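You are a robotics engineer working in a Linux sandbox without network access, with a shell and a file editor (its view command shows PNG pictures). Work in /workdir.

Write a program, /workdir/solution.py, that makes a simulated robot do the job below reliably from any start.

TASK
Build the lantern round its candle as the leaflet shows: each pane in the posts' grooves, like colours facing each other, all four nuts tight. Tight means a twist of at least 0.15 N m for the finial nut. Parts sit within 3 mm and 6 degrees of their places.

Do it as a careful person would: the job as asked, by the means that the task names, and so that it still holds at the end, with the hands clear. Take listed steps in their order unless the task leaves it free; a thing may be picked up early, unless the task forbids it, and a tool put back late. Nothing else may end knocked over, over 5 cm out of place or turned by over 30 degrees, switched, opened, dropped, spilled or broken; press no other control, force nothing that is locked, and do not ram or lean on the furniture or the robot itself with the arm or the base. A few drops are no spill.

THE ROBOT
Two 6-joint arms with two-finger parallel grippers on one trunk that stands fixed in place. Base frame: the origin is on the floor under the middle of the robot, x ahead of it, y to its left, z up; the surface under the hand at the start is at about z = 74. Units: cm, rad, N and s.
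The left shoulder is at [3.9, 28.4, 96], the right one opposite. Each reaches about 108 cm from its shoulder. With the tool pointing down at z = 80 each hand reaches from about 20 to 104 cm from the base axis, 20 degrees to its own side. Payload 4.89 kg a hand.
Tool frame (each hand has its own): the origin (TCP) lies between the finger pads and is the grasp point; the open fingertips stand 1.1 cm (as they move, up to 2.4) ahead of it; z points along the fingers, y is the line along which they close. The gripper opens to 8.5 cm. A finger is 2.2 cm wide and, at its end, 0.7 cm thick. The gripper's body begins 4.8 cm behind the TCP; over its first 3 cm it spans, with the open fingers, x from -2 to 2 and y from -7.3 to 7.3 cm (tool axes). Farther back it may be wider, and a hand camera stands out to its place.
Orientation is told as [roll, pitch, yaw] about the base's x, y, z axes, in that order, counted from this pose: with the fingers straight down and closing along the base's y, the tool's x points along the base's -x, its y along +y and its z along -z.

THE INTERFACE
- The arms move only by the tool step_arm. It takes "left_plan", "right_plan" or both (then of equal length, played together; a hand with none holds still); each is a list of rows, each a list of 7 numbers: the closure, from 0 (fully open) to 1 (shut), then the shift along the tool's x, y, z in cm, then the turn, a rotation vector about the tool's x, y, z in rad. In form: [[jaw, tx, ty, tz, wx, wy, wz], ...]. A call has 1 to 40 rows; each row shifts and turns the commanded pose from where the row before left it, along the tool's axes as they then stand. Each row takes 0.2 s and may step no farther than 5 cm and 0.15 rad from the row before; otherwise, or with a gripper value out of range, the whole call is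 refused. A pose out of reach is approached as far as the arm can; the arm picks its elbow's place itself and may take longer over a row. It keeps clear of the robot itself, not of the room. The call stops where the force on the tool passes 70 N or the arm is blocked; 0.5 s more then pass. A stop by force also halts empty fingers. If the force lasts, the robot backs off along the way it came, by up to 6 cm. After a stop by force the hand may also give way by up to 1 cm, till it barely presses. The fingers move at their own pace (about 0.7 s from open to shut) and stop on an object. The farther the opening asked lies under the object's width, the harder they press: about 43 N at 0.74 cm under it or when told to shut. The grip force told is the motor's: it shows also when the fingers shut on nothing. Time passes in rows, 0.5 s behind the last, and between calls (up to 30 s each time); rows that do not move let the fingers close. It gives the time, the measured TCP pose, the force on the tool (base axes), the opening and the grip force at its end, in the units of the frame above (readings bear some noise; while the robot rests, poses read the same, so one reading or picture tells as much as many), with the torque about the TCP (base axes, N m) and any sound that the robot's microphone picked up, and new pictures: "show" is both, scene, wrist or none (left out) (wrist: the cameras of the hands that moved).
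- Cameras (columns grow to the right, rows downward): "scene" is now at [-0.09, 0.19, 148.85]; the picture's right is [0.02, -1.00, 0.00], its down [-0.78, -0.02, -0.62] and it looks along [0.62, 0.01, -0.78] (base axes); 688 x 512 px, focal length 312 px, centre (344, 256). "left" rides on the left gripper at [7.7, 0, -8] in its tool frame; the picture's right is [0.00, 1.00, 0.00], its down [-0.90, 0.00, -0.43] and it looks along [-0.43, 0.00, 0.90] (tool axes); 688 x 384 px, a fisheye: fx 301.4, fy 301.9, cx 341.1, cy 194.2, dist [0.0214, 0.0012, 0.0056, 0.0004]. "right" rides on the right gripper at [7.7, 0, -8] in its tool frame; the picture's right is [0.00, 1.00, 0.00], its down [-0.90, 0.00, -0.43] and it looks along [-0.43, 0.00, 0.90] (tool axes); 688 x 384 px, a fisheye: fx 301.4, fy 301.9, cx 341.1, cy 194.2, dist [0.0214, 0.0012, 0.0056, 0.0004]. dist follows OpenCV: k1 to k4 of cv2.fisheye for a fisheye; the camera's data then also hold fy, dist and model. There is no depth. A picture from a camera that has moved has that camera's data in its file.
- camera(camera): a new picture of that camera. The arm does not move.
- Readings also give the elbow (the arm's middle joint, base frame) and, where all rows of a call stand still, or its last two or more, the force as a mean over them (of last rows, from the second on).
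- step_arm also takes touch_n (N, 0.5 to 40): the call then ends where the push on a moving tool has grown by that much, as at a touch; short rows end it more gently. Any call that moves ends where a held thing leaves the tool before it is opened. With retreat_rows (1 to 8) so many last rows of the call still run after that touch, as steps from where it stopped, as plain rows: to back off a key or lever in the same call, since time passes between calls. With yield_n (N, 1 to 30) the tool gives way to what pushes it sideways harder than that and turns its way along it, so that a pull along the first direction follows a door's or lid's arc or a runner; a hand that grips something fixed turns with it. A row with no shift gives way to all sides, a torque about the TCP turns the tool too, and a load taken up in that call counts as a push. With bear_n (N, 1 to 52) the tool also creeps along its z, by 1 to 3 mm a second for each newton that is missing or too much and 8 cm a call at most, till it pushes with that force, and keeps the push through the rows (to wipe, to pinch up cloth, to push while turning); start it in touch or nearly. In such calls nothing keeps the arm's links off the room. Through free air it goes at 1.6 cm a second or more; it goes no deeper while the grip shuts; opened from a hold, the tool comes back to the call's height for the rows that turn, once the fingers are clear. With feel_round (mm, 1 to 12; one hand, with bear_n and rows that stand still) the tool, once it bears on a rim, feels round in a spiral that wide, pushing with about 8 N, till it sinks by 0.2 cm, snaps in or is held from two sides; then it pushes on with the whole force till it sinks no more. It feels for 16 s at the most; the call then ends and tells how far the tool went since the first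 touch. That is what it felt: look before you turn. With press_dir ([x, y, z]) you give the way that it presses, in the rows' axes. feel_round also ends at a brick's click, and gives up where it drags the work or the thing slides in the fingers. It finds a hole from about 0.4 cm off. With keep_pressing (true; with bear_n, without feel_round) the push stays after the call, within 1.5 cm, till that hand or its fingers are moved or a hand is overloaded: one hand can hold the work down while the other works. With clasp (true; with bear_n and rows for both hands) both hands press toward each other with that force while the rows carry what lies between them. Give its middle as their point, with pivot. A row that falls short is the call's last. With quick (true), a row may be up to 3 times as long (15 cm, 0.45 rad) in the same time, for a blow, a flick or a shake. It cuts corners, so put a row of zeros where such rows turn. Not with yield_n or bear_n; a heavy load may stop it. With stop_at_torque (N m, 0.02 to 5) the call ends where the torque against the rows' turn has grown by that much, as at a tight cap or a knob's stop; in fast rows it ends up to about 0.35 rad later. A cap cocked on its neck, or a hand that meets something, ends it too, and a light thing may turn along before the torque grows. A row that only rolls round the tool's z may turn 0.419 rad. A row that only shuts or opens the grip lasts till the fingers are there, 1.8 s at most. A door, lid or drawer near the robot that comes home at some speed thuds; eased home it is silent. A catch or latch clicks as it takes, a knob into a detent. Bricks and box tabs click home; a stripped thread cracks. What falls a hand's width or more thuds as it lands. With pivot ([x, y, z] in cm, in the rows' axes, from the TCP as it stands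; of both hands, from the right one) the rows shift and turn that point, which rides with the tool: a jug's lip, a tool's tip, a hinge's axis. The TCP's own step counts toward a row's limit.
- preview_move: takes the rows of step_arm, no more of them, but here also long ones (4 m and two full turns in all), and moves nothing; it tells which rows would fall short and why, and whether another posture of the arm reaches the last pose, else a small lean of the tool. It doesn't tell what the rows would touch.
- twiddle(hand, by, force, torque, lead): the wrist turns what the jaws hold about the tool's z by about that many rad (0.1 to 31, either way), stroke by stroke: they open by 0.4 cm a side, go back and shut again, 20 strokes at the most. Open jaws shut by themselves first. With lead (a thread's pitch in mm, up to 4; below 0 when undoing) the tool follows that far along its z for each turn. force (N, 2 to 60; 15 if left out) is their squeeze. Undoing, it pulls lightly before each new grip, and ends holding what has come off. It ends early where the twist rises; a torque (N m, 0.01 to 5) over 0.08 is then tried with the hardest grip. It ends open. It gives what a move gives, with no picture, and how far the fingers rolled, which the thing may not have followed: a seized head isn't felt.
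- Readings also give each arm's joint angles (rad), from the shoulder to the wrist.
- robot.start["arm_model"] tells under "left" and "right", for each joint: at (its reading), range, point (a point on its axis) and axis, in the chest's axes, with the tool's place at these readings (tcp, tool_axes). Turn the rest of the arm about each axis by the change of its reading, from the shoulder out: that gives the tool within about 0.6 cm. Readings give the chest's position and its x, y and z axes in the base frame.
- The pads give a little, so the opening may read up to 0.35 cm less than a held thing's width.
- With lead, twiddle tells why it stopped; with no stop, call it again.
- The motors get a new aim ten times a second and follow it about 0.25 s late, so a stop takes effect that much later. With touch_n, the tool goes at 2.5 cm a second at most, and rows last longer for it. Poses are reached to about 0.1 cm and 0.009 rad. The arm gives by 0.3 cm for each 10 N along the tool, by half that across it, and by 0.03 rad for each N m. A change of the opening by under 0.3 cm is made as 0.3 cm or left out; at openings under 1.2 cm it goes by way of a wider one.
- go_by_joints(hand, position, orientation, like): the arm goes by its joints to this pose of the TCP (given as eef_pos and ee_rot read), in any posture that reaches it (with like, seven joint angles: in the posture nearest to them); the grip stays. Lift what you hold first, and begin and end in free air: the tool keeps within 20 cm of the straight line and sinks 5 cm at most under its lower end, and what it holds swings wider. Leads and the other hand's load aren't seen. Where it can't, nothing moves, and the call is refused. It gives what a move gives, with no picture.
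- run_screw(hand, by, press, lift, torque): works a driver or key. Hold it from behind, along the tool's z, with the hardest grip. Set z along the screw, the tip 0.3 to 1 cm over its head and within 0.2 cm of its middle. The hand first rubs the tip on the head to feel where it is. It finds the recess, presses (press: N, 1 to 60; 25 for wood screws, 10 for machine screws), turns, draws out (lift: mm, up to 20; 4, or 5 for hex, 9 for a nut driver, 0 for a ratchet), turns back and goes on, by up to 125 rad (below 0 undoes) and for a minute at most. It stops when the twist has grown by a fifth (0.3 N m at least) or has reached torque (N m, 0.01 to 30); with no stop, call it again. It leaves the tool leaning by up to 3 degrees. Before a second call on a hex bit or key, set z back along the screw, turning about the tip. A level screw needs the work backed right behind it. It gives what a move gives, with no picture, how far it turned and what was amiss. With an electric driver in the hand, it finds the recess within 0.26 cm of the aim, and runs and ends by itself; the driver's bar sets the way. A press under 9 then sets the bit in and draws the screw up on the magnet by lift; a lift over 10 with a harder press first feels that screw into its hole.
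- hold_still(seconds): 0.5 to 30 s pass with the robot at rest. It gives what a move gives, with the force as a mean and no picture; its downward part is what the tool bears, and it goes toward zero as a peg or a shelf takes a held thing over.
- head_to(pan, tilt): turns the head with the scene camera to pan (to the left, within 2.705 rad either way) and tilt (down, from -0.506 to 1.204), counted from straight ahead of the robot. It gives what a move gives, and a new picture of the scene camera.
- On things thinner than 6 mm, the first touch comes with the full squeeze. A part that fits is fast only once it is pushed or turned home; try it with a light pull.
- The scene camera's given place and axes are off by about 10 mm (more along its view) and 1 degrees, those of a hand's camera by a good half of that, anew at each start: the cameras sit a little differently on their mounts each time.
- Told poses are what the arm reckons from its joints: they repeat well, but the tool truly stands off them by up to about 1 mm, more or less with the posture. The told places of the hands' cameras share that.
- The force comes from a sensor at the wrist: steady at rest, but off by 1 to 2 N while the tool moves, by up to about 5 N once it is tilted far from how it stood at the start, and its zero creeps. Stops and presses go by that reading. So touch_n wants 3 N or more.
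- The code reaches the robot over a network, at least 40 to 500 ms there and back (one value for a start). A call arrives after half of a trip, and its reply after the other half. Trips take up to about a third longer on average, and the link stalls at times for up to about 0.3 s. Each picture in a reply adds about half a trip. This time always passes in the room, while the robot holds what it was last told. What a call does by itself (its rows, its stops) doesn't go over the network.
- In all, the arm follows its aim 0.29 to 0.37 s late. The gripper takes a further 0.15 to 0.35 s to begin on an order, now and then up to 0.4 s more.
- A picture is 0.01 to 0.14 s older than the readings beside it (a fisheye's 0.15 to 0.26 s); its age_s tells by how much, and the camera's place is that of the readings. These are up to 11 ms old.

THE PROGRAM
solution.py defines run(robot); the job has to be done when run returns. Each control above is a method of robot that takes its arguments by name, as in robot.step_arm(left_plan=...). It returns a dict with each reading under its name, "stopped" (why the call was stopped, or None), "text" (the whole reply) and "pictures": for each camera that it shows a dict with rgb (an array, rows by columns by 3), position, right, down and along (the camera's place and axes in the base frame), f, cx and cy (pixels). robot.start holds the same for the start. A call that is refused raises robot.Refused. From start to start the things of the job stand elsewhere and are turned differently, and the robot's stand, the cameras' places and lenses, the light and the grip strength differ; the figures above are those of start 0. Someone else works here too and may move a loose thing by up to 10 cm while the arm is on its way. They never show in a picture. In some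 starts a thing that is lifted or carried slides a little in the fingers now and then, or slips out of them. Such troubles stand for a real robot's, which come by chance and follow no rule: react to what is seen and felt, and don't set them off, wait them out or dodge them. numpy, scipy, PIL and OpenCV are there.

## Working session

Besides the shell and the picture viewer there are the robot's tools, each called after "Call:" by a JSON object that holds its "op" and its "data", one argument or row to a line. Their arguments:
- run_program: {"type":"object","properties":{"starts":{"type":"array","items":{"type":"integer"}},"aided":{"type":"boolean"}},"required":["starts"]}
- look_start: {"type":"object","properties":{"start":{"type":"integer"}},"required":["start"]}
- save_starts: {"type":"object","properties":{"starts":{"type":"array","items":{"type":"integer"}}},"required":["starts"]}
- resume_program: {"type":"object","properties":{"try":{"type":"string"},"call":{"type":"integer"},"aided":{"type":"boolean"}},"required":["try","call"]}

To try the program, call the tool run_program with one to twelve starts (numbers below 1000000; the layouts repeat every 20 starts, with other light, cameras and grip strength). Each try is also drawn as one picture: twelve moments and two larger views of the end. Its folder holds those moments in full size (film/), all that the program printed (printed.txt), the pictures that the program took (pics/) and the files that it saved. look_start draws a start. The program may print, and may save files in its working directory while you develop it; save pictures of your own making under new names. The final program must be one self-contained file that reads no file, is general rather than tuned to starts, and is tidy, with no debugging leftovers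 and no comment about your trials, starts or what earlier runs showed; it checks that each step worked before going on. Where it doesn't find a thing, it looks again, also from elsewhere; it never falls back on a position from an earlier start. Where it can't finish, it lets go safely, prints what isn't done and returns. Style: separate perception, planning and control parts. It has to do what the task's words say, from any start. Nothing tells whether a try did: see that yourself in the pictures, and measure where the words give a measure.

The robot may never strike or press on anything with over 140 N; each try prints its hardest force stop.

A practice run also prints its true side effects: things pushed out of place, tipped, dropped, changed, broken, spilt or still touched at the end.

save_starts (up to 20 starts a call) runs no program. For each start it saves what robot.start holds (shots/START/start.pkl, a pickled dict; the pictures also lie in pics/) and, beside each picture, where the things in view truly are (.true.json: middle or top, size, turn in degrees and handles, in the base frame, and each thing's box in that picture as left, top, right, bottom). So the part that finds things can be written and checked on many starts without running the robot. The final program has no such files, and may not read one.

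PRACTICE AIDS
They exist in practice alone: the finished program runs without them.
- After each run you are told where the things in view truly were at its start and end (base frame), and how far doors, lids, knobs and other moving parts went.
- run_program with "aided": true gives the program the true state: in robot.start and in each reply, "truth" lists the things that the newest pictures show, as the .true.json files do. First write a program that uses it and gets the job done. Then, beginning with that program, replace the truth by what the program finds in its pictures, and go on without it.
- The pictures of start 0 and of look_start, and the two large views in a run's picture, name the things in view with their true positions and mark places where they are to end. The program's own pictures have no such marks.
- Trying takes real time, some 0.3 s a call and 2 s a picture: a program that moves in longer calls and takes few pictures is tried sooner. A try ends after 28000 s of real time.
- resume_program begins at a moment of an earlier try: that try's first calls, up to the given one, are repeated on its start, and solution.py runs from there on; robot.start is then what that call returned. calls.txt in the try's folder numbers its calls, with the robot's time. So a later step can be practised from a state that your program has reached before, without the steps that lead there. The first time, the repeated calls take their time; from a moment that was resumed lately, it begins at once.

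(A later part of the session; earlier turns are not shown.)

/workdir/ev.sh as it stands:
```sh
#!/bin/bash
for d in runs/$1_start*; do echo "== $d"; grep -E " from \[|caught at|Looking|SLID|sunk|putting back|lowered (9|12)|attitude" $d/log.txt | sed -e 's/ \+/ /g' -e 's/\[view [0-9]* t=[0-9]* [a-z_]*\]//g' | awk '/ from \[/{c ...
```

View /workdir/runs/030_start36/film.png

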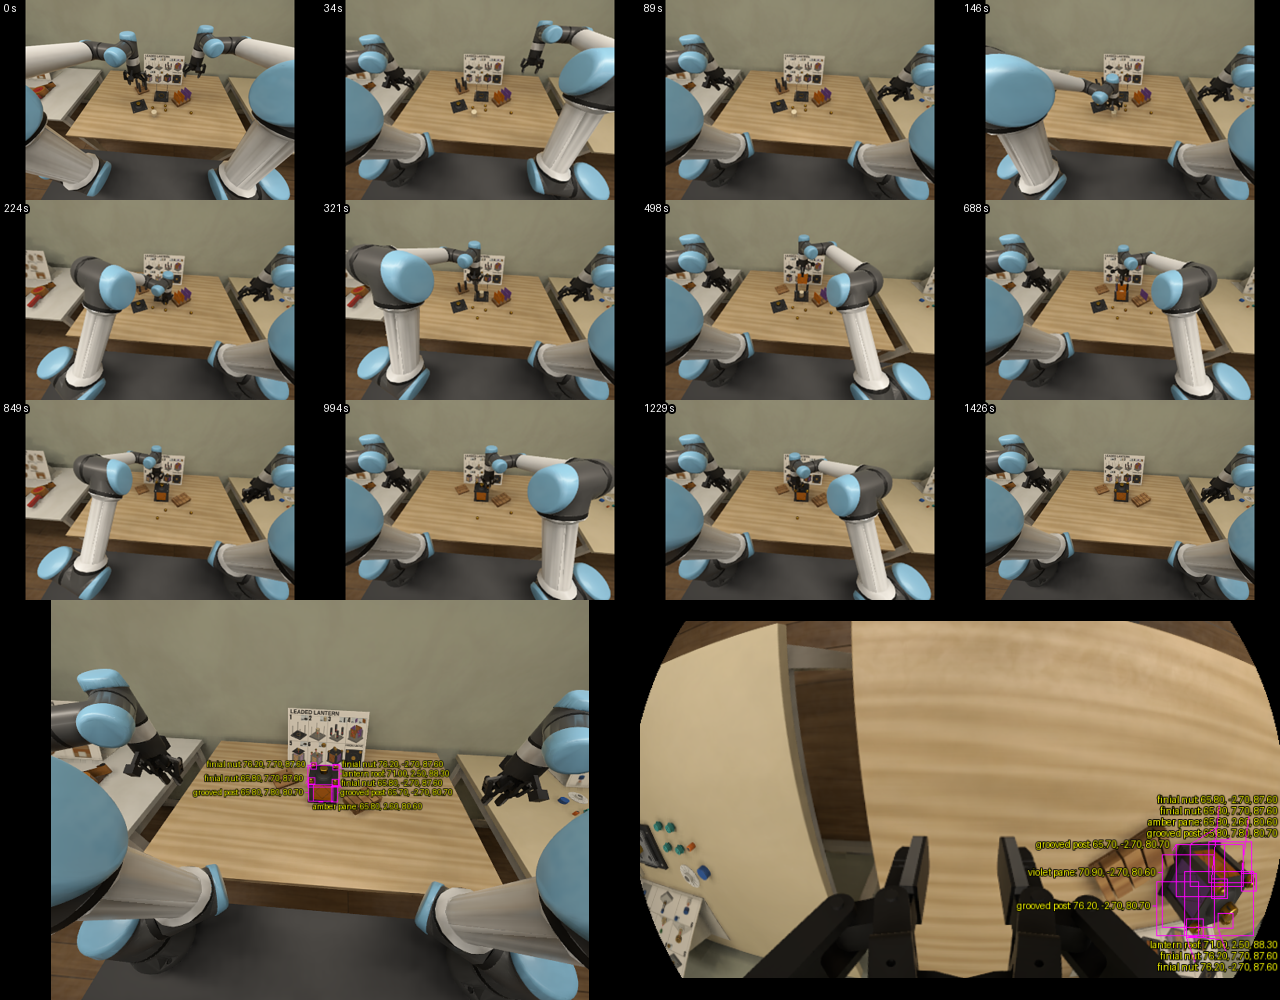

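```bash
cd /workdir && grep -h "tighten" runs/030*/log.txt | sed -e 's/ *tighten//g' | cut -c1-110 | head -34; grep -A8 "didn't close" runs/030_start33/log.txt | grep stock | cut -c1-300
```

```text
 -0.01 0.35
 -0.12 -0.1 0.32
 0.06 0.08 0.12 0.19 0.21 0.27 0.35
 0.42
 0.07 0.03 -0.04 -0.04 -0.05 0.23 0.3
 0.24 0.24 0.27 0.35
 0.03 0.04 0.08 0.09 0.07 0.05 0.0 -0.06 0.08 0.12 0.15 0.17 0.18 0.3
 0.15 0.32
 0.01 -0.04 -0.13 0.29 0.44
 0.3
 0.03 -0.03 -0.05 -0.01 0.31
 0.11 0.07 0.0 -0.08 0.25 0.41
 0.01 -0.01 -0.09 0.23 0.34
 0.36
 0.36
 0.38
 -0.05 -0.1 0.17 0.3
 0.23 0.22 0.32
 -0.01 -0.04 -0.12 0.23 0.29 0.3
 -0.02 0.04 0.05 0.07 0.09 0.12 0.15 0.13 0.2 0.24 0.44
 0.23 0.11 0.06 0.04 -0.01 -0.06 -0.19 0.12 0.36
 0.0 -0.02 -0.15 -0.12 0.21 0.43
 0.02 0.01 0.01 0.03 0.05 0.07 0.1 0.11 0.12 0.25 0.28 0.47
 0.1 0.13 0.21 0.19 0.33
 -0.1 -0.01 0.23 0.29 0.28 0.34
 0.11 0.07 0.0 -0.06 -0.16 0.14 0.16 0.27 0.27 0.26 0.4
 0.07 0.12 0.15 0.21 0.26 0.36
 0.1 0.12 0.22 0.19 0.34
 0.11 0.13 0.18 0.18 0.13 0.08 0.05 0.02 -0.03 -0.04 0.13 0.21 0.21 0.3
 0.09 0.13 0.1 0.1 0.04 0.05 0.01 -0.04 -0.08 0.13 0.17 0.2 0.2 0.28 0.28
 -0.1 0.2 0.38
 0.08 0.08 0.1 0.17 0.26 0.23 0.22 0.2 0.13 0.1 0.07 0.05 0.0 -0.03 -0.05 -0.11 0.22
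      stock [('leaflet', 101.0, -7.8), ('board', 87.2, 15.5), ('rack', 78.2, -29.5), ('nut', 65.5, -17.8), ('nut', 101.2, -40.8), ('nut', 58.2, -12.5)]
```

```bash
cd /workdir && cat src/c_find.py
```

```text
from b_fit import *
# =============================================================================
# Perception: finding the parts on the table
# =============================================================================

CELL = 0.25
GRID_X, GRID_Y = np.arange(26, 122, CELL), np.arange(-58, 58, CELL)
GRID = np.stack(np.meshgrid(GRID_X, GRID_Y, indexing="ij"), -1)
MATERIALS = ("wood", "timber", "iron", "brass", "amber", "violet", "wax", "paper")


def tints(rgb):
    """Redness, blueness and lightness on a log scale, so that light and colour cast only shift them."""
    red, green, blue = np.moveaxis(np.log(np.maximum(rgb, 0) + 6), -1, 0)
    return np.stack([red - green, blue - green, green], -1)


def wood_tint(views, table):
    """The table's redness and blueness in one camera's views."""
    spots = np.insert(GRID[48:260:6, 70:400:6].reshape(-1, 2), 2, table, axis=1)
    seen = [tints(view.colours(view.project(spots[view.sees(spots)]))) for view in views]
    return np.median(np.concatenate(seen), 0)[:2]


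def ramp(values, low, high):
    return np.clip((values - low) / (high - low), 0, 1)


def materials(view):
    """For each pixel, how much it looks like each material, and whether it shows the table's things at all."""
    red, blue, light = np.moveaxis(tints(cv2.GaussianBlur(view.rgb, (0, 0), 1.0)) - [*view.wood, 0], -1, 0)
    pixels = np.stack(np.meshgrid(np.arange(0, red.shape[1], 2), np.arange(0, red.shape[0], 2)), -1)
    valid = view.sees((view.eye + 30 * view.rays(pixels)).reshape(-1, 3)).reshape(pixels.shape[:2])
    valid = cv2.erode(cv2.resize(valid.astype(np.uint8), red.shape[::-1]), np.ones((7, 7))) > 0
    bare = valid & (np.abs(red) < 0.04) & (np.abs(blue) < 0.06)
    light = light - np.median(light[bare if bare.sum() > 2000 else valid])
    orange = red - 0.1 + 0.17 * blue
    grey = ramp(blue, 0.12, 0.19) * ramp(red, 0.04, -0.04)
    dark = ramp(blue, 0.0, 0.07) * ramp(red, 0.07, 0.02)
    found = {
        "wood": ramp(np.abs(red), 0.09, 0.05) * ramp(np.abs(blue), 0.13, 0.08) * ramp(light, -0.7, -0.5),
        "timber": ramp(red, 0.04, 0.08) * ramp(np.abs(blue + 0.1), 0.28, 0.2) * ramp(light, -0.15, -0.3),
        "iron": np.maximum(grey * ramp(light, -0.2, -0.4), dark * ramp(light, -0.7, -0.9)),
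        "brass": ramp(blue, -0.18, -0.32) * ramp(orange, 0.03, -0.02),
        "amber": ramp(blue, -0.22, -0.38) * ramp(orange, 0.02, 0.08),
        "violet": ramp(blue, 0.2, 0.4) * ramp(red, 0.03, 0.1),
        "wax": ramp(blue - red, 0.11, 0.17) * ramp(blue - red, 0.32, 0.26) * ramp(light, -0.1, 0.1),
        "paper": ramp(blue - red, 0.22, 0.3) * ramp(red, 0.04, -0.04) * ramp(light, -0.3, -0.1),
    }
    return [(layer * valid).astype(np.float32) for layer in (*(found[name] for name in MATERIALS), valid)]


class Evidence:
    """What a set of views tells about each spot above the table."""

    def __init__(self, views, table):
        self.views, self.table = views, table
        self.layers = [materials(view) for view in views]
        self.sums = {}

    def seen_at(self, height, pictures):
        """For each view, its weight at each spot of this height, and its pictures drawn onto the grid."""
        points = np.insert(GRID, 2, self.table + height, axis=2)
        for view, layers in zip(self.views, pictures):
            pixels, way = view.project(points).astype(np.float32), view.eye - points
            yield ((np.maximum(way[..., 2], 0) / np.linalg.norm(way, axis=-1)) ** 3,
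                   np.array([cv2.remap(layer, pixels, None, cv2.INTER_LINEAR) for layer in layers]))

    def votes(self, height):
        """For each material, the weight of the views that show it at this height; under "all", of all views."""
        if height not in self.sums:
            total = sum(weight * layers for weight, layers in self.seen_at(height, self.layers))
            self.sums[height] = dict(zip((*MATERIALS, "all"), total.astype(np.float32)))
        return self.sums[height]

    def edges(self, height):
        """How well the views agree on an edge at this height, as a complex number at twice the angle of its normal."""
        total, pictures = 0, [(tints(view.rgb)[..., 2], layers[-1]) for view, layers in zip(self.views, self.layers)]
        for weight, (light, valid) in self.seen_at(height, pictures):
            slope = np.einsum("a,aij->ij", [1, 1j], np.gradient(cv2.GaussianBlur(light, (0, 0), 0.7)))
            total = total + weight * valid * slope ** 2 / (np.abs(slope) ** 2 + 0.04 ** 2)
        return total / (self.votes(height)["all"] + 0.1)

    def share(self, material, height):
        votes = self.votes(height)
        return votes[material] / (votes["all"] + 0.1)

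    def outline(self, height, *names, against=("wood", "paper")):
        """Where the materials show and next to no view sees what lies beneath."""
        seen, bare = (sum(self.votes(height)[name] for name in group) for group in (names, against))
        return seen / (seen + 2.5 * bare + 0.1)


def stencil(half, yaw=0.0, radius=0.0, middle=(0, 0)):
    """A rounded rectangle as an averaging kernel for maps of the grid."""
    size = int((np.hypot(*half) + radius + np.hypot(*middle)) / CELL) + 1
    cells = np.stack(np.mgrid[-size:size + 1, -size:size + 1], -1) * CELL
    beyond = np.maximum(np.abs(cells @ rotation([0, 0, yaw])[:2, :2] - middle) - half, 0)
    return ramp(np.linalg.norm(beyond, axis=-1), radius + CELL, radius).astype(np.float32)


def mean_under(layer, kernel):
    return cv2.filter2D(layer, -1, kernel / kernel.sum(), borderType=cv2.BORDER_CONSTANT)


def standing_out(layer, half, yaw=0.0, radius=0.0, rim=1.5):
    """For each spot, by how much the layer is higher within the outline than in a rim round it."""
    inner, outer = stencil(half, yaw, radius), stencil(half, yaw, radius + rim)
    inside, whole = mean_under(layer, inner), mean_under(layer, outer)
    return (inside - whole) * outer.sum() / (outer.sum() - inner.sum())


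def ground_of(frame, half, radius):
    """The cells of the grid that lie under a rounded rectangle."""
    return Solid(frame, half, 1, radius).distance(np.insert(GRID, 2, frame[2, 3] + 0.5, axis=2)) < 0


class Finder:
    """Picks things out of the evidence one by one; what is found hides its ground from later searches."""

    def __init__(self, evidence):
        self.share, self.outline, self.edges, self.table = evidence.share, evidence.outline, evidence.edges, evidence.table
        count, patches, areas, _ = cv2.connectedComponentsWithStats((self.share("wood", 0) > 0.8).astype(np.uint8))
        self.free = np.zeros(GRID.shape[:2], np.uint8)
        if count > 1:
            bare = patches == 1 + areas[1:, cv2.CC_STAT_AREA].argmax()
            cv2.fillConvexPoly(self.free, cv2.convexHull(np.argwhere(bare)[:, ::-1]), 1)
        self.table_area = cv2.erode(self.free, np.ones((9, 9)))
        self.top = GRID[cv2.erode(self.free, np.ones((65, 65))) > 0]

    def best(self, merit, yaws=(0.0,), foot=0.0):
        """The highest merit among the free spots and the yaws, and the pose that has it."""
        maps = np.array([merit(yaw) * self.free for yaw in yaws])
        turn, row, column = np.unravel_index(maps.argmax(), maps.shape)
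        return float(maps[turn, row, column]), upright([*GRID[row, column], self.table + foot], yaws[turn])

    def cover(self, frame, half, radius):
        self.free[ground_of(frame, half, radius)] = 0

    def leaflet(self):
        paper = self.outline(0.3, "paper", against=("wood",))

        def merit(yaw):
            strip, apron = stencil((1, LEAFLET_HALF), yaw, 0, (1, 0)), stencil((1, LEAFLET_HALF), yaw, 0, (-1, 0))
            ends = sum(stencil((1, 2), yaw, 0, (1, side * (LEAFLET_HALF + 2))) for side in (-1, 1))
            return mean_under(paper, strip) - mean_under(paper, apron) - 0.5 * mean_under(paper, ends)

        merit, frame = self.best(merit, np.radians(np.arange(-30, 31, 1.5)))
        if merit < 0.45:
            return []
        behind = ground_of(frame @ pose([30, 0, 0]), (30, LEAFLET_HALF), 0.3)
        self.free[behind] = self.table_area[behind] = 0
        return [Thing("leaflet", frame)]

    def plates(self, kinds):
        """The wide things. The surest goes first, since they resemble each other."""
        iron, timber = self.outline(1.0, "iron"), self.outline(1.6, "timber")
        filled = self.outline(2.2, "timber", "amber", "violet")
        knob = mean_under(self.share("brass", KNOB_TOP), stencil((0, 0), 0, 1.2))
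        signs = {"base": (iron, -knob, QUARTER), "roof": (iron, knob - 1, QUARTER),
                 "board": (timber, 0, QUARTER), "rack": (filled, 0, np.pi)}

        def search(kind):
            layer, bonus, period = signs[kind]
            return self.best(lambda yaw: standing_out(layer, SHAPES[kind][0].half, yaw) + 0.5 * bonus,
                             np.arange(-period / 2, period / 2, np.radians(3)))

        things = []
        for kind in sorted(kinds, key=lambda kind: -search(kind)[0]):
            merit, frame = search(kind)
            print(kind, round(merit, 2)) #DBG
            if merit > 0.3:
                things.append(Thing(kind, frame))
                self.cover(frame, SHAPES[kind][0].half, 0.5)
        return things

    def small_things(self, kind, count, layer, half, radius):
        """Up to so many things of this outline."""
        yaws = np.arange(6) * QUARTER / 6 if half else (0.0,)
        merits = {yaw: standing_out(layer, (half, half), yaw, radius, 1.0) for yaw in yaws}
        things = []
        for _ in range(count):
            merit, frame = self.best(merits.get, yaws)
            print(kind, round(merit, 2), end="; ") #DBG
            if merit < 0.5:
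                break
            things.append(Thing(kind, frame))
            self.cover(frame, (0, 0), 2 * (half + radius))
        return things

    def along(self, layer, points):
        return resample(layer, (points[:, 1::-1] - GRID[0, 0, ::-1]) / CELL).mean()

    def posts(self, board):
        """The posts on the board's pegs."""
        column = mean_under(np.min([self.share("iron", height) for height in (5, 8.5, 12)], 0), stencil((0, 0), 0, 0.5))
        column = cv2.dilate(column, np.ones((5, 5)))
        frames = [raised(board.pose @ pose(peg), BOARD_TOP) for peg in corners(PEG_OFFSET)]
        print("posts", [round(float(self.along(column, frame[None, :3, 3])), 2) for frame in frames]) #DBG
        return [Thing("post", frame) for frame in frames if self.along(column, frame[None, :3, 3]) > 0.58]

    def panes(self, rack):
        """The panes in the rack's slots."""
        things, line = [], np.outer(np.linspace(-3, 3, 13), [1, 0, 0])

        def merit(colour, offsets):
            return self.along(self.share(colour, PANE_HEIGHT - 0.3), carry_points(rack.pose, offsets))

        for slot in RACK_SLOTS:
            best, colour, y = max((merit(colour, line + [0, y, 0]), colour, y)
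                                  for colour in ("amber", "violet") for y in slot + np.arange(-0.8, 0.81, 0.1))
            print("pane", colour, round(float(best), 2), round(y - slot, 1), end="; ") #DBG
            if best > 0.7:
                ends = np.outer(np.linspace(-0.8, 0, 5), [1, 0, 0]) + [PANE_HALF, 0, 0]
                x = max(np.arange(-2, 2.01, 0.1), key=lambda x: sum(
                    merit(colour, side * ends + [x, y, 0]) - merit(colour, side * (ends + [1, 0, 0]) + [x, y, 0])
                    for side in (-1, 1)))
                print(round(x, 1), end="; ") #DBG
                things.append(Thing("pane", rack.pose @ pose([x, y, RACK_FLOOR]), colour))
        return things

    def peaks(self, layer, count, things):
        """The places of the layer's highest peaks, each on the table or on the plate that is there."""
        layer = layer * self.table_area
        for _ in range(count):
            spot = GRID[np.unravel_index(layer.argmax(), layer.shape)]
            frame = upright([*spot, ground_under(things, spot)])
            layer[ground_of(frame, (0, 0), 3)] = 0
            yield frame

    def stray_nuts(self, count, things):
        """Up to so many nuts that have fallen onto a plate."""
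        merits = np.zeros(GRID.shape[:2])
        for plate in sorted((thing.solids[0] for thing in things if thing.kind in PLATES), key=lambda plate: plate.top):
            brass = self.outline(plate.top - self.table + NUT_COLLAR, "brass", against=("wood", "timber", "iron"))
            ground = ground_of(plate.frame, plate.half, 0.5)
            merits[ground] = standing_out(brass, (0, 0), 0, NUT_RADIUS - 0.1, 1.0)[ground]
        for thing in things:
            if thing.kind in ("base", "roof", "nut"):
                merits[ground_of(thing.pose, (0, 0), 2.3 if thing.kind == "nut" else DOME_RADIUS)] = 0
        frames = list(self.peaks(merits, count, things))
        print("stray nuts", [(round(float(self.along(merits, frame[None, :3, 3])), 2), frame[:3, 3]) for frame in frames]) #DBG
        return [Thing("nut", frame) for frame in frames if self.along(merits, frame[None, :3, 3]) > 0.4]

    def stray_candles(self, things):
        """Guesses at how a candle stands or lies that has fallen."""
        wax = np.max([self.share("wax", height) for height in (2 * CANDLE_RADIUS, CANDLE_HEIGHT + BASE_FLOOR)], 0)
        frames = list(self.peaks(standing_out(wax, (0, 0), 0, CANDLE_RADIUS - 0.5), 2, things))
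        return frames + [lying(frame[:3, 3] + CANDLE_RADIUS * UP, yaw) @ pose(-CANDLE_HEIGHT / 2 * UP)
                         for frame in frames for yaw in np.arange(6) * np.pi / 6]

    def stray_posts(self, things):
        """Guesses at how a post stands, lies or leans that has fallen."""
        column = standing_out(np.min([self.share("iron", height) for height in (5, 8, 10.5)], 0), (0, 0), 0, 0.7)
        for post in things:
            if post.kind == "post":
                column[ground_of(post.pose, (0, 0), 1.9)] = 0
        standing = [frame @ upright([0, 0, 0], yaw) for frame in self.peaks(column, 2, things) for yaw in (-0.5, 0, 0.5)]
        return standing + self.toppled_posts()

    def toppled_posts(self, count=8):
        """The likeliest poses of an iron bar that has two straight edges along its top."""
        heights, margin = np.arange(1, 11, 0.65), ((0, 0), (60, 60), (60, 60))
        iron = np.pad([self.outline(height, "iron", against=("wood", "paper", "timber")) * self.table_area for height in heights], margin)
        edges = np.pad([self.edges(height).astype(np.complex64) for height in heights], margin)
        feet = 2 * np.argwhere(cv2.dilate(iron[0], np.ones((5, 5)))[::2, ::2] > 0.4)
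        axis = np.outer(np.linspace(0.5, POST_HEIGHT - 0.5, 8), UP)
        beside = np.concatenate([axis + [0, 1.8, 0], axis - [0, 1.8, 0], np.outer([-0.8, POST_HEIGHT + 0.8], UP)])
        ridges = np.concatenate([axis + [-POST_HALF, side * POST_HALF, 0] for side in (-1, 1)])

        def mean_at(volume, points):
            rows, columns = (feet[:, None] + np.round(points[:, :2] / CELL).astype(int)).transpose(2, 0, 1)
            return volume[np.abs(points[:, 2:] - heights).argmin(1), rows, columns].mean(1)

        guesses = []
        for yaw in np.radians(np.arange(0, 360, 5)) if len(feet) else ():
            lines = np.array([cv2.dilate(layer, np.ones((2, 2))) for layer in -(edges * np.exp(-2j * yaw)).real.astype(np.float32)])
            for slope, lift in product((0, 0.14, 0.28, 0.5, 0.75, 1.0), (0, BOARD_TOP)):
                frame = lying((POST_HALF + lift) * UP, yaw, slope)
                merits = (mean_at(iron, carry_points(frame, axis)) - 0.5 * mean_at(iron, carry_points(frame, beside))
                          + mean_at(lines, carry_points(frame, ridges)))
                guesses += [(merits[n], shifted(frame, [*(GRID[0, 0] + (feet[n] - 60) * CELL), self.table]))
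                            for n in np.argsort(-merits)[:40]]
        chosen, middle = [], pose(POST_HEIGHT / 2 * UP)
        for merit, frame in sorted(guesses, key=lambda guess: -guess[0])[:4000]:
            if len(chosen) < count and all(gap(frame @ middle, other @ middle) > 1.5 for other in chosen):
                print("        guess", round(merit, 2), (frame @ middle)[:3, 3], frame[:3, 2]) #DBG
                chosen.append(frame)
        return chosen

    def base(self, roofed=False):
        """Roughly where the lantern stands, or None."""
        self.leaflet()
        if roofed:
            height = BASE_FLOOR + POST_HEIGHT + ROOF_PLATE
            layer = self.outline(height, "iron", "brass")
            merit, frame = self.best(lambda yaw: standing_out(layer, SHAPES["roof"][0].half, yaw),
                                     np.arange(-QUARTER / 2, QUARTER / 2, np.radians(3)))
            return frame if merit > 0.3 else None
        return next((thing.pose for thing in self.plates(["base", "roof"]) if thing.kind == "base"), None)

    def all_round(self, base, wanted):
        """Everything that stands beside the lantern; wanted tells how many of each kind there should be."""
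        self.cover(base, SHAPES["base"][0].half, 0.5)
        things = self.leaflet() + self.plates(["board", "rack"] + ["roof"] * wanted["roof"])
        posts = [post for board in things if board.kind == "board" for post in self.posts(board)]
        column = np.min([self.outline(height, "iron", "timber") for height in (2, 5, 8, 10.5)], 0)
        things += posts + self.small_things("post", wanted["post"] - len(posts), column, POST_HALF - 0.1, 0)
        things += [pane for rack in things if rack.kind == "rack" for pane in self.panes(rack)]
        things += self.small_things("candle", wanted["candle"], self.share("wax", CANDLE_HEIGHT), 0, CANDLE_RADIUS - 0.1)
        return things + self.small_things("nut", wanted["nut"], self.outline(NUT_COLLAR, "brass"), 0, NUT_RADIUS - 0.1)
```

Call:
{"op": "run_program", "data": {
  "starts": [39,40,41,43,45,46,47,48]
}}

```text
start 39: the program ran to its end; ended at 1496 s after 651 calls; force stops 0; side effects: none; picture: runs/031_start39/film.png
truly, at the start (base frame, cm): lantern candle middle [85.2, -5.7, 76.9], turned 114.0 degrees; grooved post middle [79.0, 27.3, 80.9], turned -89.0 degrees; grooved post middle [79.1, 20.7, 80.9], turned -89.0 degrees; grooved post middle [85.6, 27.4, 80.9], turned -89.0 degrees; grooved post middle [85.7, 20.8, 80.9], turned -89.0 degrees; amber pane middle [74.0, -5.7, 80.2], turned 0.0 degrees; violet pane middle [74.1, -17.7, 80.2], turned 0.0 degrees; amber pane middle [74.0, -9.7, 80.2], turned 0.0 degrees; violet pane middle [74.1, -13.7, 80.2], turned 0.0 degrees; lantern roof middle [59.4, 34.8, 76.1], turned 80.0 degrees; finial nut middle [56.9, -17.6, 75.1], turned 170.0 degrees; finial nut middle [58.3, 17.5, 75.1], turned 6.0 degrees; finial nut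 middle [49.8, 0.8, 75.1], turned -2.0 degrees; finial nut middle [58.2, 11.9, 75.1], turned 24.0 degrees; lantern base middle [71.0, 7.5, 80.7], turned -90.0 degrees; peg board middle [82.3, 24.1, 75.5], turned -89.0 degrees
truly, at the end (base frame, cm): grooved post middle [65.8, 2.3, 80.7], turned 0.0 degrees; grooved post middle [76.2, 2.3, 80.7], turned 90.0 degrees; grooved post middle [76.2, 12.6, 80.7], turned -180.0 degrees; grooved post middle [65.8, 12.7, 80.7], turned -90.0 degrees; amber pane middle [65.8, 7.6, 80.6], turned -89.0 degrees; amber pane middle [76.3, 7.5, 80.6], turned 90.0 degrees; violet pane middle [71.0, 2.3, 80.6], turned 0.0 degrees; lantern roof middle [71.0, 7.5, 88.3], turned 90.0 degrees; finial nut middle [65.8, 12.7, 87.6], turned -46.0 degrees; finial nut middle [76.2, 12.7, 87.6], turned -176.0 degrees; finial nut middle [76.2, 2.3, 87.6], turned 92.0 degrees; finial nut middle [65.8, 2.3, 87.6], turned 164.0 degrees
The lantern is built, and its four nuts are tight.

start 40: the program ran to its end; ended at 1472 s after 695 calls; force stops 0; side effects: none; picture: runs/031_start40/film.png
truly, at the start (base frame, cm): lantern candle middle [44.0, -25.2, 76.9], turned -9.0 degrees; grooved post middle [67.8, 24.4, 80.9], turned -53.0 degrees; grooved post middle [71.7, 19.1, 80.9], turned -53.0 degrees; grooved post middle [73.0, 28.4, 80.9], turned -53.0 degrees; grooved post middle [77.0, 23.1, 80.9], turned -53.0 degrees; amber pane middle [63.6, -19.3, 80.2], turned -1.0 degrees; violet pane middle [63.3, -31.3, 80.2], turned -1.0 degrees; amber pane middle [63.5, -23.3, 80.2], turned -1.0 degrees; violet pane middle [63.4, -27.3, 80.2], turned -1.0 degrees; lantern roof middle [46.1, 6.1, 76.1],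 turned 128.0 degrees; finial nut middle [65.9, 10.6, 75.1], turned 155.0 degrees; finial nut middle [72.5, -18.4, 75.1], turned -103.0 degrees; finial nut middle [53.9, -14.7, 75.1], turned -51.0 degrees; finial nut middle [44.5, -11.0, 75.1], turned -150.0 degrees; peg board middle [72.4, 23.7, 75.5], turned -53.0 degrees; pane rack middle [63.5, -25.3, 75.7], turned -91.0 degrees
truly, at the end (base frame, cm): grooved post middle [71.1, -7.9, 80.7], turned 89.0 degrees; grooved post middle [60.8, -7.8, 80.7], turned 0.0 degrees; grooved post middle [60.7, 2.7, 80.7], turned -91.0 degrees; violet pane middle [65.9, -7.8, 80.6], turned 0.0 degrees; amber pane middle [60.8, -2.6, 80.6], turned -90.0 degrees; lantern roof middle [66.0, -2.5, 88.3], turned 90.0 degrees; finial nut middle [60.7, -7.7, 87.6], turned -25.0 degrees; finial nut middle [71.2, 2.6, 87.6], turned 29.0 degrees; finial nut middle [60.8, 2.7, 87.6], turned 83.0 degrees; finial nut middle [71.1, -7.8, 87.6], turned -111.0 degrees; pane rack middle [63.5, -25.1, 75.7], turned -92.0 degrees
The lantern is built, and its four nuts are tight.

start 41: the program ran to its end; ended at 1411 s after 603 calls; force stops 0; side effects: none; picture: runs/031_start41/film.png
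truly, at the start (base frame, cm): lantern candle middle [56.6, -4.8, 76.9], turned 125.0 degrees; grooved post middle [83.0, 24.0, 80.9], turned -99.0 degrees; grooved post middle [82.0, 17.4, 80.9], turned -99.0 degrees; grooved post middle [89.5, 23.0, 80.9], turned -99.0 degrees; grooved post middle [88.5, 16.5, 80.9], turned -99.0 degrees; amber pane middle [74.2, -17.3, 80.2], turned 4.0 degrees; violet pane middle [75.1, -29.2, 80.2], turned 4.0 degrees; amber pane middle [74.5, -21.3, 80.2], turned 4.0 degrees; violet pane middle [74.8, -25.2, 80.2], turned 4.0 degrees; lantern roof middle [67.8, 20.9, 76.1], turned 129.0 degrees; finial nut middle [48.5, -27.4, 75.1], turned 151.0 degrees; finial nut middle [84.8, -37.8, 75.1], turned -156.0 degrees; finial nut middle [85.8, -15.9, 75.1], turned 52.0 degrees; finial nut middle [71.0, -34.9, 75.1], turned 69.0 degrees; pane rack middle [74.6, -23.2, 75.7], turned -86.0 degrees; peg board middle [85.7, 20.2, 75.5], turned -99.0 degrees
truly, at the end (base frame, cm): grooved post middle [70.7, -7.8, 80.7], turned 0.0 degrees; grooved post middle [81.2, -7.7, 80.7], turned 90.0 degrees; grooved post middle [70.7, 2.7, 80.7], turned -90.0 degrees; amber pane middle [70.7, -2.6, 80.6], turned 90.0 degrees; violet pane middle [76.0, -7.7, 80.6], turned 0.0 degrees; lantern roof middle [75.9, -2.5, 88.3], turned 90.0 degrees; finial nut middle [81.2, -7.7, 87.6], turned -162.0 degrees; finial nut middle [70.8, -7.7, 87.6], turned -107.0 degrees; finial nut middle [81.1, 2.7, 87.6], turned 156.0 degrees; finial nut middle [70.7, 2.7, 87.6], turned 114.0 degrees
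The lantern is built, and its four nuts are tight.

start 43: the program ran to its end; ended at 1374 s after 595 calls; force stops 0; side effects: none; picture: runs/031_start43/film.png
truly, at the start (base frame, cm): lantern candle middle [56.4, -2.1, 76.9], turned 109.0 degrees; grooved post middle [72.4, 22.3, 80.9], turned -61.0 degrees; grooved post middle [75.6, 16.5, 80.9], turned -61.0 degrees; grooved post middle [78.1, 25.5, 80.9], turned -61.0 degrees; grooved post middle [81.4, 19.8, 80.9], turned -61.0 degrees; amber pane middle [83.6, -14.8, 80.2], turned 4.0 degrees; violet pane middle [84.4, -26.7, 80.2], turned 4.0 degrees; amber pane middle [83.9, -18.7, 80.2], turned 4.0 degrees; violet pane middle [84.1, -22.7, 80.2], turned 4.0 degrees; lantern roof middle [54.0, 12.1, 76.1], turned 97.0 degrees; finial nut middle [63.3, -11.4, 75.1], turned 150.0 degrees; finial nut middle [71.0, -15.7, 75.1], turned 100.0 degrees; finial nut middle [66.0, -24.1, 75.1], turned 55.0 degrees; finial nut middle [56.9, -23.5, 75.1], turned -170.0 degrees; pane rack middle [84.0, -20.7, 75.7], turned -86.0 degrees; peg board middle [76.9, 21.0, 75.5], turned -61.0 degrees
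truly, at the end (base frame, cm): grooved post middle [81.1, -7.7, 80.7], turned 90.0 degrees; grooved post middle [70.7, -7.7, 80.7], turned 1.0 degrees; grooved post middle [70.8, 2.8, 80.7], turned -90.0 degrees; amber pane middle [70.7, -2.4, 80.6], turned 90.0 degrees; violet pane middle [76.0, -7.6, 80.6], turned 0.0 degrees; lantern roof middle [76.0, -2.5, 88.3], turned 90.0 degrees; finial nut middle [70.8, 2.7, 87.6], turned -149.0 degrees; finial nut middle [81.2, 2.7, 87.6], turned -170.0 degrees; finial nut middle [70.8, -7.7, 87.6], turned 92.0 degrees; finial nut middle [81.2, -7.7, 87.6], turned -118.0 degrees
The lantern is built, and its four nuts are tight.

start 45: the program ran to its end; ended at 1309 s after 635 calls; force stops 0; side effects: none; picture: runs/031_start45/film.png
truly, at the start (base frame, cm): lantern candle middle [60.3, -8.4, 76.9], turned 133.0 degrees; grooved post middle [81.6, 25.6, 80.9], turned -77.0 degrees; grooved post middle [83.0, 19.2, 80.9], turned -77.0 degrees; grooved post middle [88.0, 27.1, 80.9], turned -77.0 degrees; grooved post middle [89.5, 20.7, 80.9], turned -77.0 degrees; amber pane middle [77.5, -18.8, 80.2], turned 29.0 degrees; violet pane middle [83.2, -29.3, 80.2], turned 29.0 degrees; amber pane middle [79.4, -22.3, 80.2], turned 29.0 degrees; violet pane middle [81.3, -25.8, 80.2], turned 29.0 degrees; lantern roof middle [57.1, 20.1, 76.1], turned 68.0 degrees; finial nut middle [71.8, 14.3, 75.1], turned 36.0 degrees; finial nut middle [51.6, -5.4, 75.1], turned -148.0 degrees; finial nut middle [89.0, -4.6, 75.1], turned 45.0 degrees; finial nut middle [66.6, -34.6, 75.1], turned -114.0 degrees; pane rack middle [80.3, -24.0, 75.7], turned -61.0 degrees; peg board middle [85.5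, 23.2, 75.5], turned -77.0 degrees
truly, at the end (base frame, cm): grooved post middle [81.3, -7.8, 80.7], turned 90.0 degrees; grooved post middle [70.8, -7.7, 80.7], turned 0.0 degrees; grooved post middle [70.8, 2.7, 80.7], turned -89.0 degrees; amber pane middle [70.9, -2.5, 80.6], turned 90.0 degrees; violet pane middle [76.0, -7.7, 80.6], turned 0.0 degrees; lantern roof middle [76.0, -2.5, 88.3], turned 90.0 degrees; finial nut middle [70.8, -7.7, 87.6], turned 125.0 degrees; finial nut middle [81.2, -7.7, 87.6], turned -129.0 degrees; finial nut middle [81.2, 2.7, 87.6], turned -3.0 degrees; finial nut middle [70.8, 2.7, 87.6], turned 25.0 degrees
The lantern is built, and its four nuts are tight.

start 46: the program ran to its end; ended at 1485 s after 671 calls; force stops 0; side effects: none; picture: runs/031_start46/film.png
truly, at the start (base frame, cm): lantern candle middle [58.6, -24.5, 76.9], turned 6.0 degrees; grooved post middle [63.1, 26.4, 80.9], turned -86.0 degrees; grooved post middle [63.5, 19.8, 80.9], turned -86.0 degrees; grooved post middle [69.7, 26.9, 80.9], turned -86.0 degrees; grooved post middle [70.1, 20.3, 80.9], turned -86.0 degrees; amber pane middle [71.7, -15.5, 80.2], turned 26.0 degrees; violet pane middle [76.9, -26.3, 80.2], turned 26.0 degrees; amber pane middle [73.4, -19.1, 80.2], turned 26.0 degrees; violet pane middle [75.1, -22.7, 80.2], turned 26.0 degrees; lantern roof middle [45.2, 5.6, 76.1], turned -57.0 degrees; finial nut middle [57.8, -12.6, 75.1], turned -169.0 degrees; finial nut middle [77.9, -2.5, 75.1], turned -19.0 degrees; finial nut middle [61.3, -30.1, 75.1], turned -8.0 degrees; finial nut middle [42.4, -24.0, 75.1], turned 103.0 degrees; lantern base middle [66.0, 2.5, 80.7], turned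 -90.0 degrees; peg board middle [66.6, 23.3, 75.5], turned -86.0 degrees
truly, at the end (base frame, cm): grooved post middle [71.1, -2.7, 80.7], turned 90.0 degrees; grooved post middle [60.8, -2.8, 80.7], turned 0.0 degrees; grooved post middle [60.7, 7.7, 80.7], turned -90.0 degrees; amber pane middle [60.8, 2.5, 80.6], turned 91.0 degrees; violet pane middle [66.0, -2.7, 80.6], turned 1.0 degrees; lantern roof middle [66.0, 2.5, 88.3], turned -90.0 degrees; finial nut middle [60.8, -2.7, 87.6], turned -88.0 degrees; finial nut middle [60.8, 7.7, 87.6], turned -44.0 degrees; finial nut middle [71.2, 7.7, 87.6], turned 132.0 degrees; finial nut middle [71.2, -2.7, 87.6], turned 180.0 degrees
The lantern is built, and its four nuts are tight.

start 47: the program ran to its end; ended at 2235 s after 1121 calls; force stops 0; side effects: none; picture: runs/031_start47/film.png
truly, at the start (base frame, cm): lantern candle middle [83.1, -27.1, 76.9], turned -35.0 degrees; grooved post middle [82.1, 40.6, 80.9], turned -96.0 degrees; grooved post middle [81.4, 34.0, 80.9], turned -96.0 degrees; grooved post middle [88.6, 40.0, 80.9], turned -96.0 degrees; grooved post middle [88.0, 33.4, 80.9], turned -96.0 degrees; amber pane middle [81.1, -0.5, 80.2], turned -5.0 degrees; violet pane middle [80.0, -12.4, 80.2], turned -5.0 degrees; amber pane middle [80.7, -4.5, 80.2], turned -5.0 degrees; violet pane middle [80.3, -8.5, 80.2], turned -5.0 degrees; lantern roof middle [60.2, 35.1, 76.1], turned -37.0 degrees; finial nut middle [71.4, -14.2, 75.1], turned 128.0 degrees; finial nut middle [59.6, -23.5, 75.1], turned -97.0 degrees; finial nut middle [65.9, -0.8, 75.1], turned -48.0 degrees; finial nut middle [61.8, -14.9, 75.1], turned -92.0 degrees; lantern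 base middle [76.0, 12.5, 80.7], turned -90.0 degrees; peg board middle [85.0, 37.0, 75.5], turned -96.0 degrees
truly, at the end (base frame, cm): grooved post middle [81.1, 7.2, 80.7], turned 90.0 degrees; grooved post middle [70.7, 7.2, 80.7], turned -1.0 degrees; grooved post middle [70.9, 17.7, 80.7], turned -90.0 degrees; amber pane middle [70.8, 12.5, 80.6], turned -90.0 degrees; violet pane middle [75.9, 7.2, 80.6], turned 0.0 degrees; lantern roof middle [76.1, 12.5, 88.3], turned 0.0 degrees; finial nut middle [81.2, 17.6, 87.6], turned -143.0 degrees; finial nut middle [81.2, 7.2, 87.6], turned 75.0 degrees; finial nut middle [70.8, 7.3, 87.6], turned 172.0 degrees; finial nut middle [70.8, 17.7, 87.6], turned -59.0 degrees
Looking again: the post left the left hand.
Looking again: the post left the left hand.
Looking again: the post left the right hand.
Looking again: the post isn't where it was seen.
Looking again: the amber pane doesn't go in.
Looking again: the nut left the right hand.
The lantern is built, and its four nuts are tight.

start 48: the program ran to its end; ended at 1727 s after 720 calls; force stops 0; side effects: none; picture: runs/031_start48/film.png
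truly, at the start (base frame, cm): lantern candle middle [52.4, 20.4, 76.9], turned 44.0 degrees; grooved post middle [68.7, 35.7, 80.9], turned -81.0 degrees; grooved post middle [69.8, 29.2, 80.9], turned -81.0 degrees; grooved post middle [75.2, 36.8, 80.9], turned -81.0 degrees; grooved post middle [76.3, 30.3, 80.9], turned -81.0 degrees; amber pane middle [77.8, -7.0, 80.2], turned -35.0 degrees; violet pane middle [71.0, -16.9, 80.2], turned -35.0 degrees; amber pane middle [75.5, -10.3, 80.2], turned -35.0 degrees; violet pane middle [73.3, -13.6, 80.2], turned -35.0 degrees; lantern roof middle [44.8, 33.1, 76.1], turned -167.0 degrees; finial nut middle [44.7, 10.2, 75.1], turned 26.0 degrees; finial nut middle [57.1, -8.7, 75.1], turned -92.0 degrees; finial nut middle [48.3, -3.2, 75.1], turned -85.0 degrees; finial nut middle [47.5, -17.8, 75.1], turned 165.0 degrees; peg board middle [72.5, 33.0, 75.5], turned -81.0 degrees; pane rack middle [74.4, -12.0, 75.7], turned -125.0 degrees
truly, at the end (base frame, cm): grooved post middle [71.2, 2.3, 80.7], turned 90.0 degrees; grooved post middle [60.7, 2.3, 80.7], turned 0.0 degrees; grooved post middle [60.8, 12.7, 80.7], turned -90.0 degrees; grooved post middle [71.3, 12.7, 80.7], turned -180.0 degrees; amber pane middle [71.2, 7.5, 80.6], turned -90.0 degrees; violet pane middle [66.1, 2.3, 80.6], turned 0.0 degrees; amber pane middle [60.8, 7.5, 80.6], turned -90.0 degrees; lantern roof middle [66.0, 7.5, 88.3], turned 180.0 degrees; finial nut middle [71.2, 2.3, 87.6], turned 114.0 degrees; finial nut middle [71.2, 12.7, 87.6], turned 37.0 degrees; finial nut middle [60.8, 2.3, 87.6], turned -52.0 degrees; finial nut middle [60.8, 12.7, 87.6], turned -100.0 degrees; peg board middle [72.5, 33.0,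 75.5], turned -81.0 degrees
Looking again: the nut has slid in the fingers.
Looking again: the nut has slid in the fingers.
The lantern is built, and its four nuts are tight.
```

```bash
cd /workdir; ./ev.sh 031
```

```text
== runs/031_start39
    right violet pane t=599.2 caught x12  caught at [ 0. 0. 0.1 10.99]
    left nut from t=1352.1 |  SLID nut: 0.87 0.12
== runs/031_start40
    right candle from t=136.0 |  SLID candle: 0.82 4.00
    right violet pane t=618.8 caught x11  caught at [ 0. 0. 0. 10.99]
== runs/031_start41
    right violet pane t=646.6 |  SLID violet pane: 0.81 0.66
== runs/031_start43
    left post from t=360.7 |  lowered 9 0.01 [0.9 0.5 1. ]
    right nut from t=914.6 |  attitude 0.9 0.64 0.79
== runs/031_start45
    left post from t=323.9 |  lowered 9 -0.01 [ 0.1 -0.3 1.6]
    right violet pane t=507.4 caught x3  caught at [ 0. -0.05 0.05 11. ]
== runs/031_start46
    right violet pane t=674.7 caught x4  caught at [ 0. -0.05 -0.05 11.02]
== runs/031_start47
    left post from t=234.5 |  lowered 9 0.09 [-0.2 0.3 0.7]
    left post from t=282.1 | Looking again: the post left the left hand.
    left post from t=415.6 | Looking again: the post left the left hand.
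    right post from t=519.7 | Looking again: the post left the right hand.
    left post from t=623.2 |  SLID post: 0.97 0.41
    left post from t=623.2 | Looking again: the post isn't where it was seen.
    left amber pane t=870.1 caught x27  caught at [ 0. 0.2 0.1 11.07]
    left amber pane t=870.1 |  putting back
    left amber pane t=870.1 | Looking again: the amber pane doesn't go in.
    left violet pane t=1375.5 caught x5  caught at [ 0. 0.05 -0.05 11.07]
    right nut from t=1949.2 | Looking again: the nut left the right hand.
    right nut from t=1949.2 |  attitude 0.65 0.87 0.66
    right nut from t=2042.5 |  SLID nut: 0.24 0.77
== runs/031_start48
    right violet pane t=570.2 |  SLID violet pane: 0.69 0.86
    right nut from t=949.7 |  SLID nut: 0.76 0.09
    left nut from t=1297.9 |  SLID nut: 0.76 0.09
    left nut from t=1297.9 |  putting back
    left nut from t=1297.9 | Looking again: the nut has slid in the fingers.
    left nut from t=1431.2 |  SLID nut: 0.79 0.06
    left nut from t=1431.2 |  putting back
    left nut from t=1431.2 | Looking again: the nut has slid in the fingers.
    left nut from t=1560.6 |  SLID nut: 0.83 0.13
```

```bash
cd /workdir && ls && wc -l src/*.py && cat build.py && cat ev.sh
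```

```text
build.py
cal1.py
cal2.py
cal4.pkl
cal4b.pkl
col.py
dat.py
dbg.py
ed.py
ev.sh
exp1.py
exp10.py
exp11.py
exp12.py
exp13.py
exp2.py
exp3.py
exp4.py
exp5.py
exp6.py
exp7.py
exp8.py
exp9.py
exphead.py
explib.py
lg.py
m1.py
m10.py
m11.py
m12.py
m13.py
m14.py
m15.py
m16.py
m17.py
m18.py
m19.py
m2.py
m20.py
m21.py
m22.py
m23.py
m24.py
m25.py
m26.py
m27.py
m28.py
m29.py
m3.py
m30.py
m31.py
m32.py
m33.py
m34.py
m35.py
m36.py
m37.py
m38.py
m39.py
m4.py
m40.py
m41.py
m42.py
m43.py
m44.py
m45.py
m46.py
m47.py
m48.py
m49.py
m5.py
m50.py
m51.py
m52.py
m53.py
m54.py
m55.py
m56.py
m57.py
m58.py
m59.py
m6.py
m60.py
m61.py
m62.py
m63.py
m64.py
m65.py
m66.py
m67.py
m68.py
m69.py
m7.py
m70.py
m71.py
m72.py
m73.py
m74.py
m75.py
m76.py
m77.py
m78.py
m79.py
m8.py
m80.py
m81.py
m82.py
m83.py
m84.py
m85.py
m86.py
m8x.py
m9.py
mount4.pkl
old
ov.py
pc.py
pics
runs
scenes.pkl
shots
sl.sh
solution.py
src
start0
t.out
t.py
t1.py
t2.py
t_drop.py
t_entry.py
t_nut.py
t_reach.py
t_twist.py
tmp.pkl
truthtab.py
v
vw.py
   259 src/a_geometry.py
   316 src/b_fit.py
   311 src/c_find.py
   207 src/c_measure.py
   211 src/d_plan.py
    78 src/d_reach.py
   130 src/e_control.py
    77 src/f_screw.py
   508 src/g_job.py
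  2097 total
import sys,re
files=['src/a_geometry.py','src/b_fit.py','src/c_find.py','src/c_measure.py','src/d_reach.py','src/d_plan.py','src/e_control.py','src/f_screw.py','src/g_job.py']
final='final' in sys.argv
if not final: files+=['dbg.py']+sys.argv[1:]
out=[]
for f in files:
    s=open(f).read()
    s=re.sub(r'^from [a-z]_\w+ import \*\n','',s,flags=re.M)
    if final: s=re.sub(r'^.*#DBG\n?','',s,flags=re.M)
    out.append(s.strip('\n'))
open('/workdir/solution.py','w').write('\n\n\n'.join(out)+'\n')
#!/bin/bash
for d in runs/$1_start*; do echo "== $d"; grep -E " from \[|caught at|Looking|SLID|sunk|putting back|lowered (9|12)|attitude" $d/log.txt | sed -e 's/ \+/ /g' -e 's/\[view [0-9]* t=[0-9]* [a-z_]*\]//g' | awk '/ from \[/{cur=$2" "$3" "$4" "$1; next} /caught/{n++; last=$0; c=cur; next} {if(n)print "   ",c,"caught x"n,last; n=0; print "   ",cur,"|",$0} END{if(n)print "   ",c,"caught x"n,last}' | cut -c1-170; done
```

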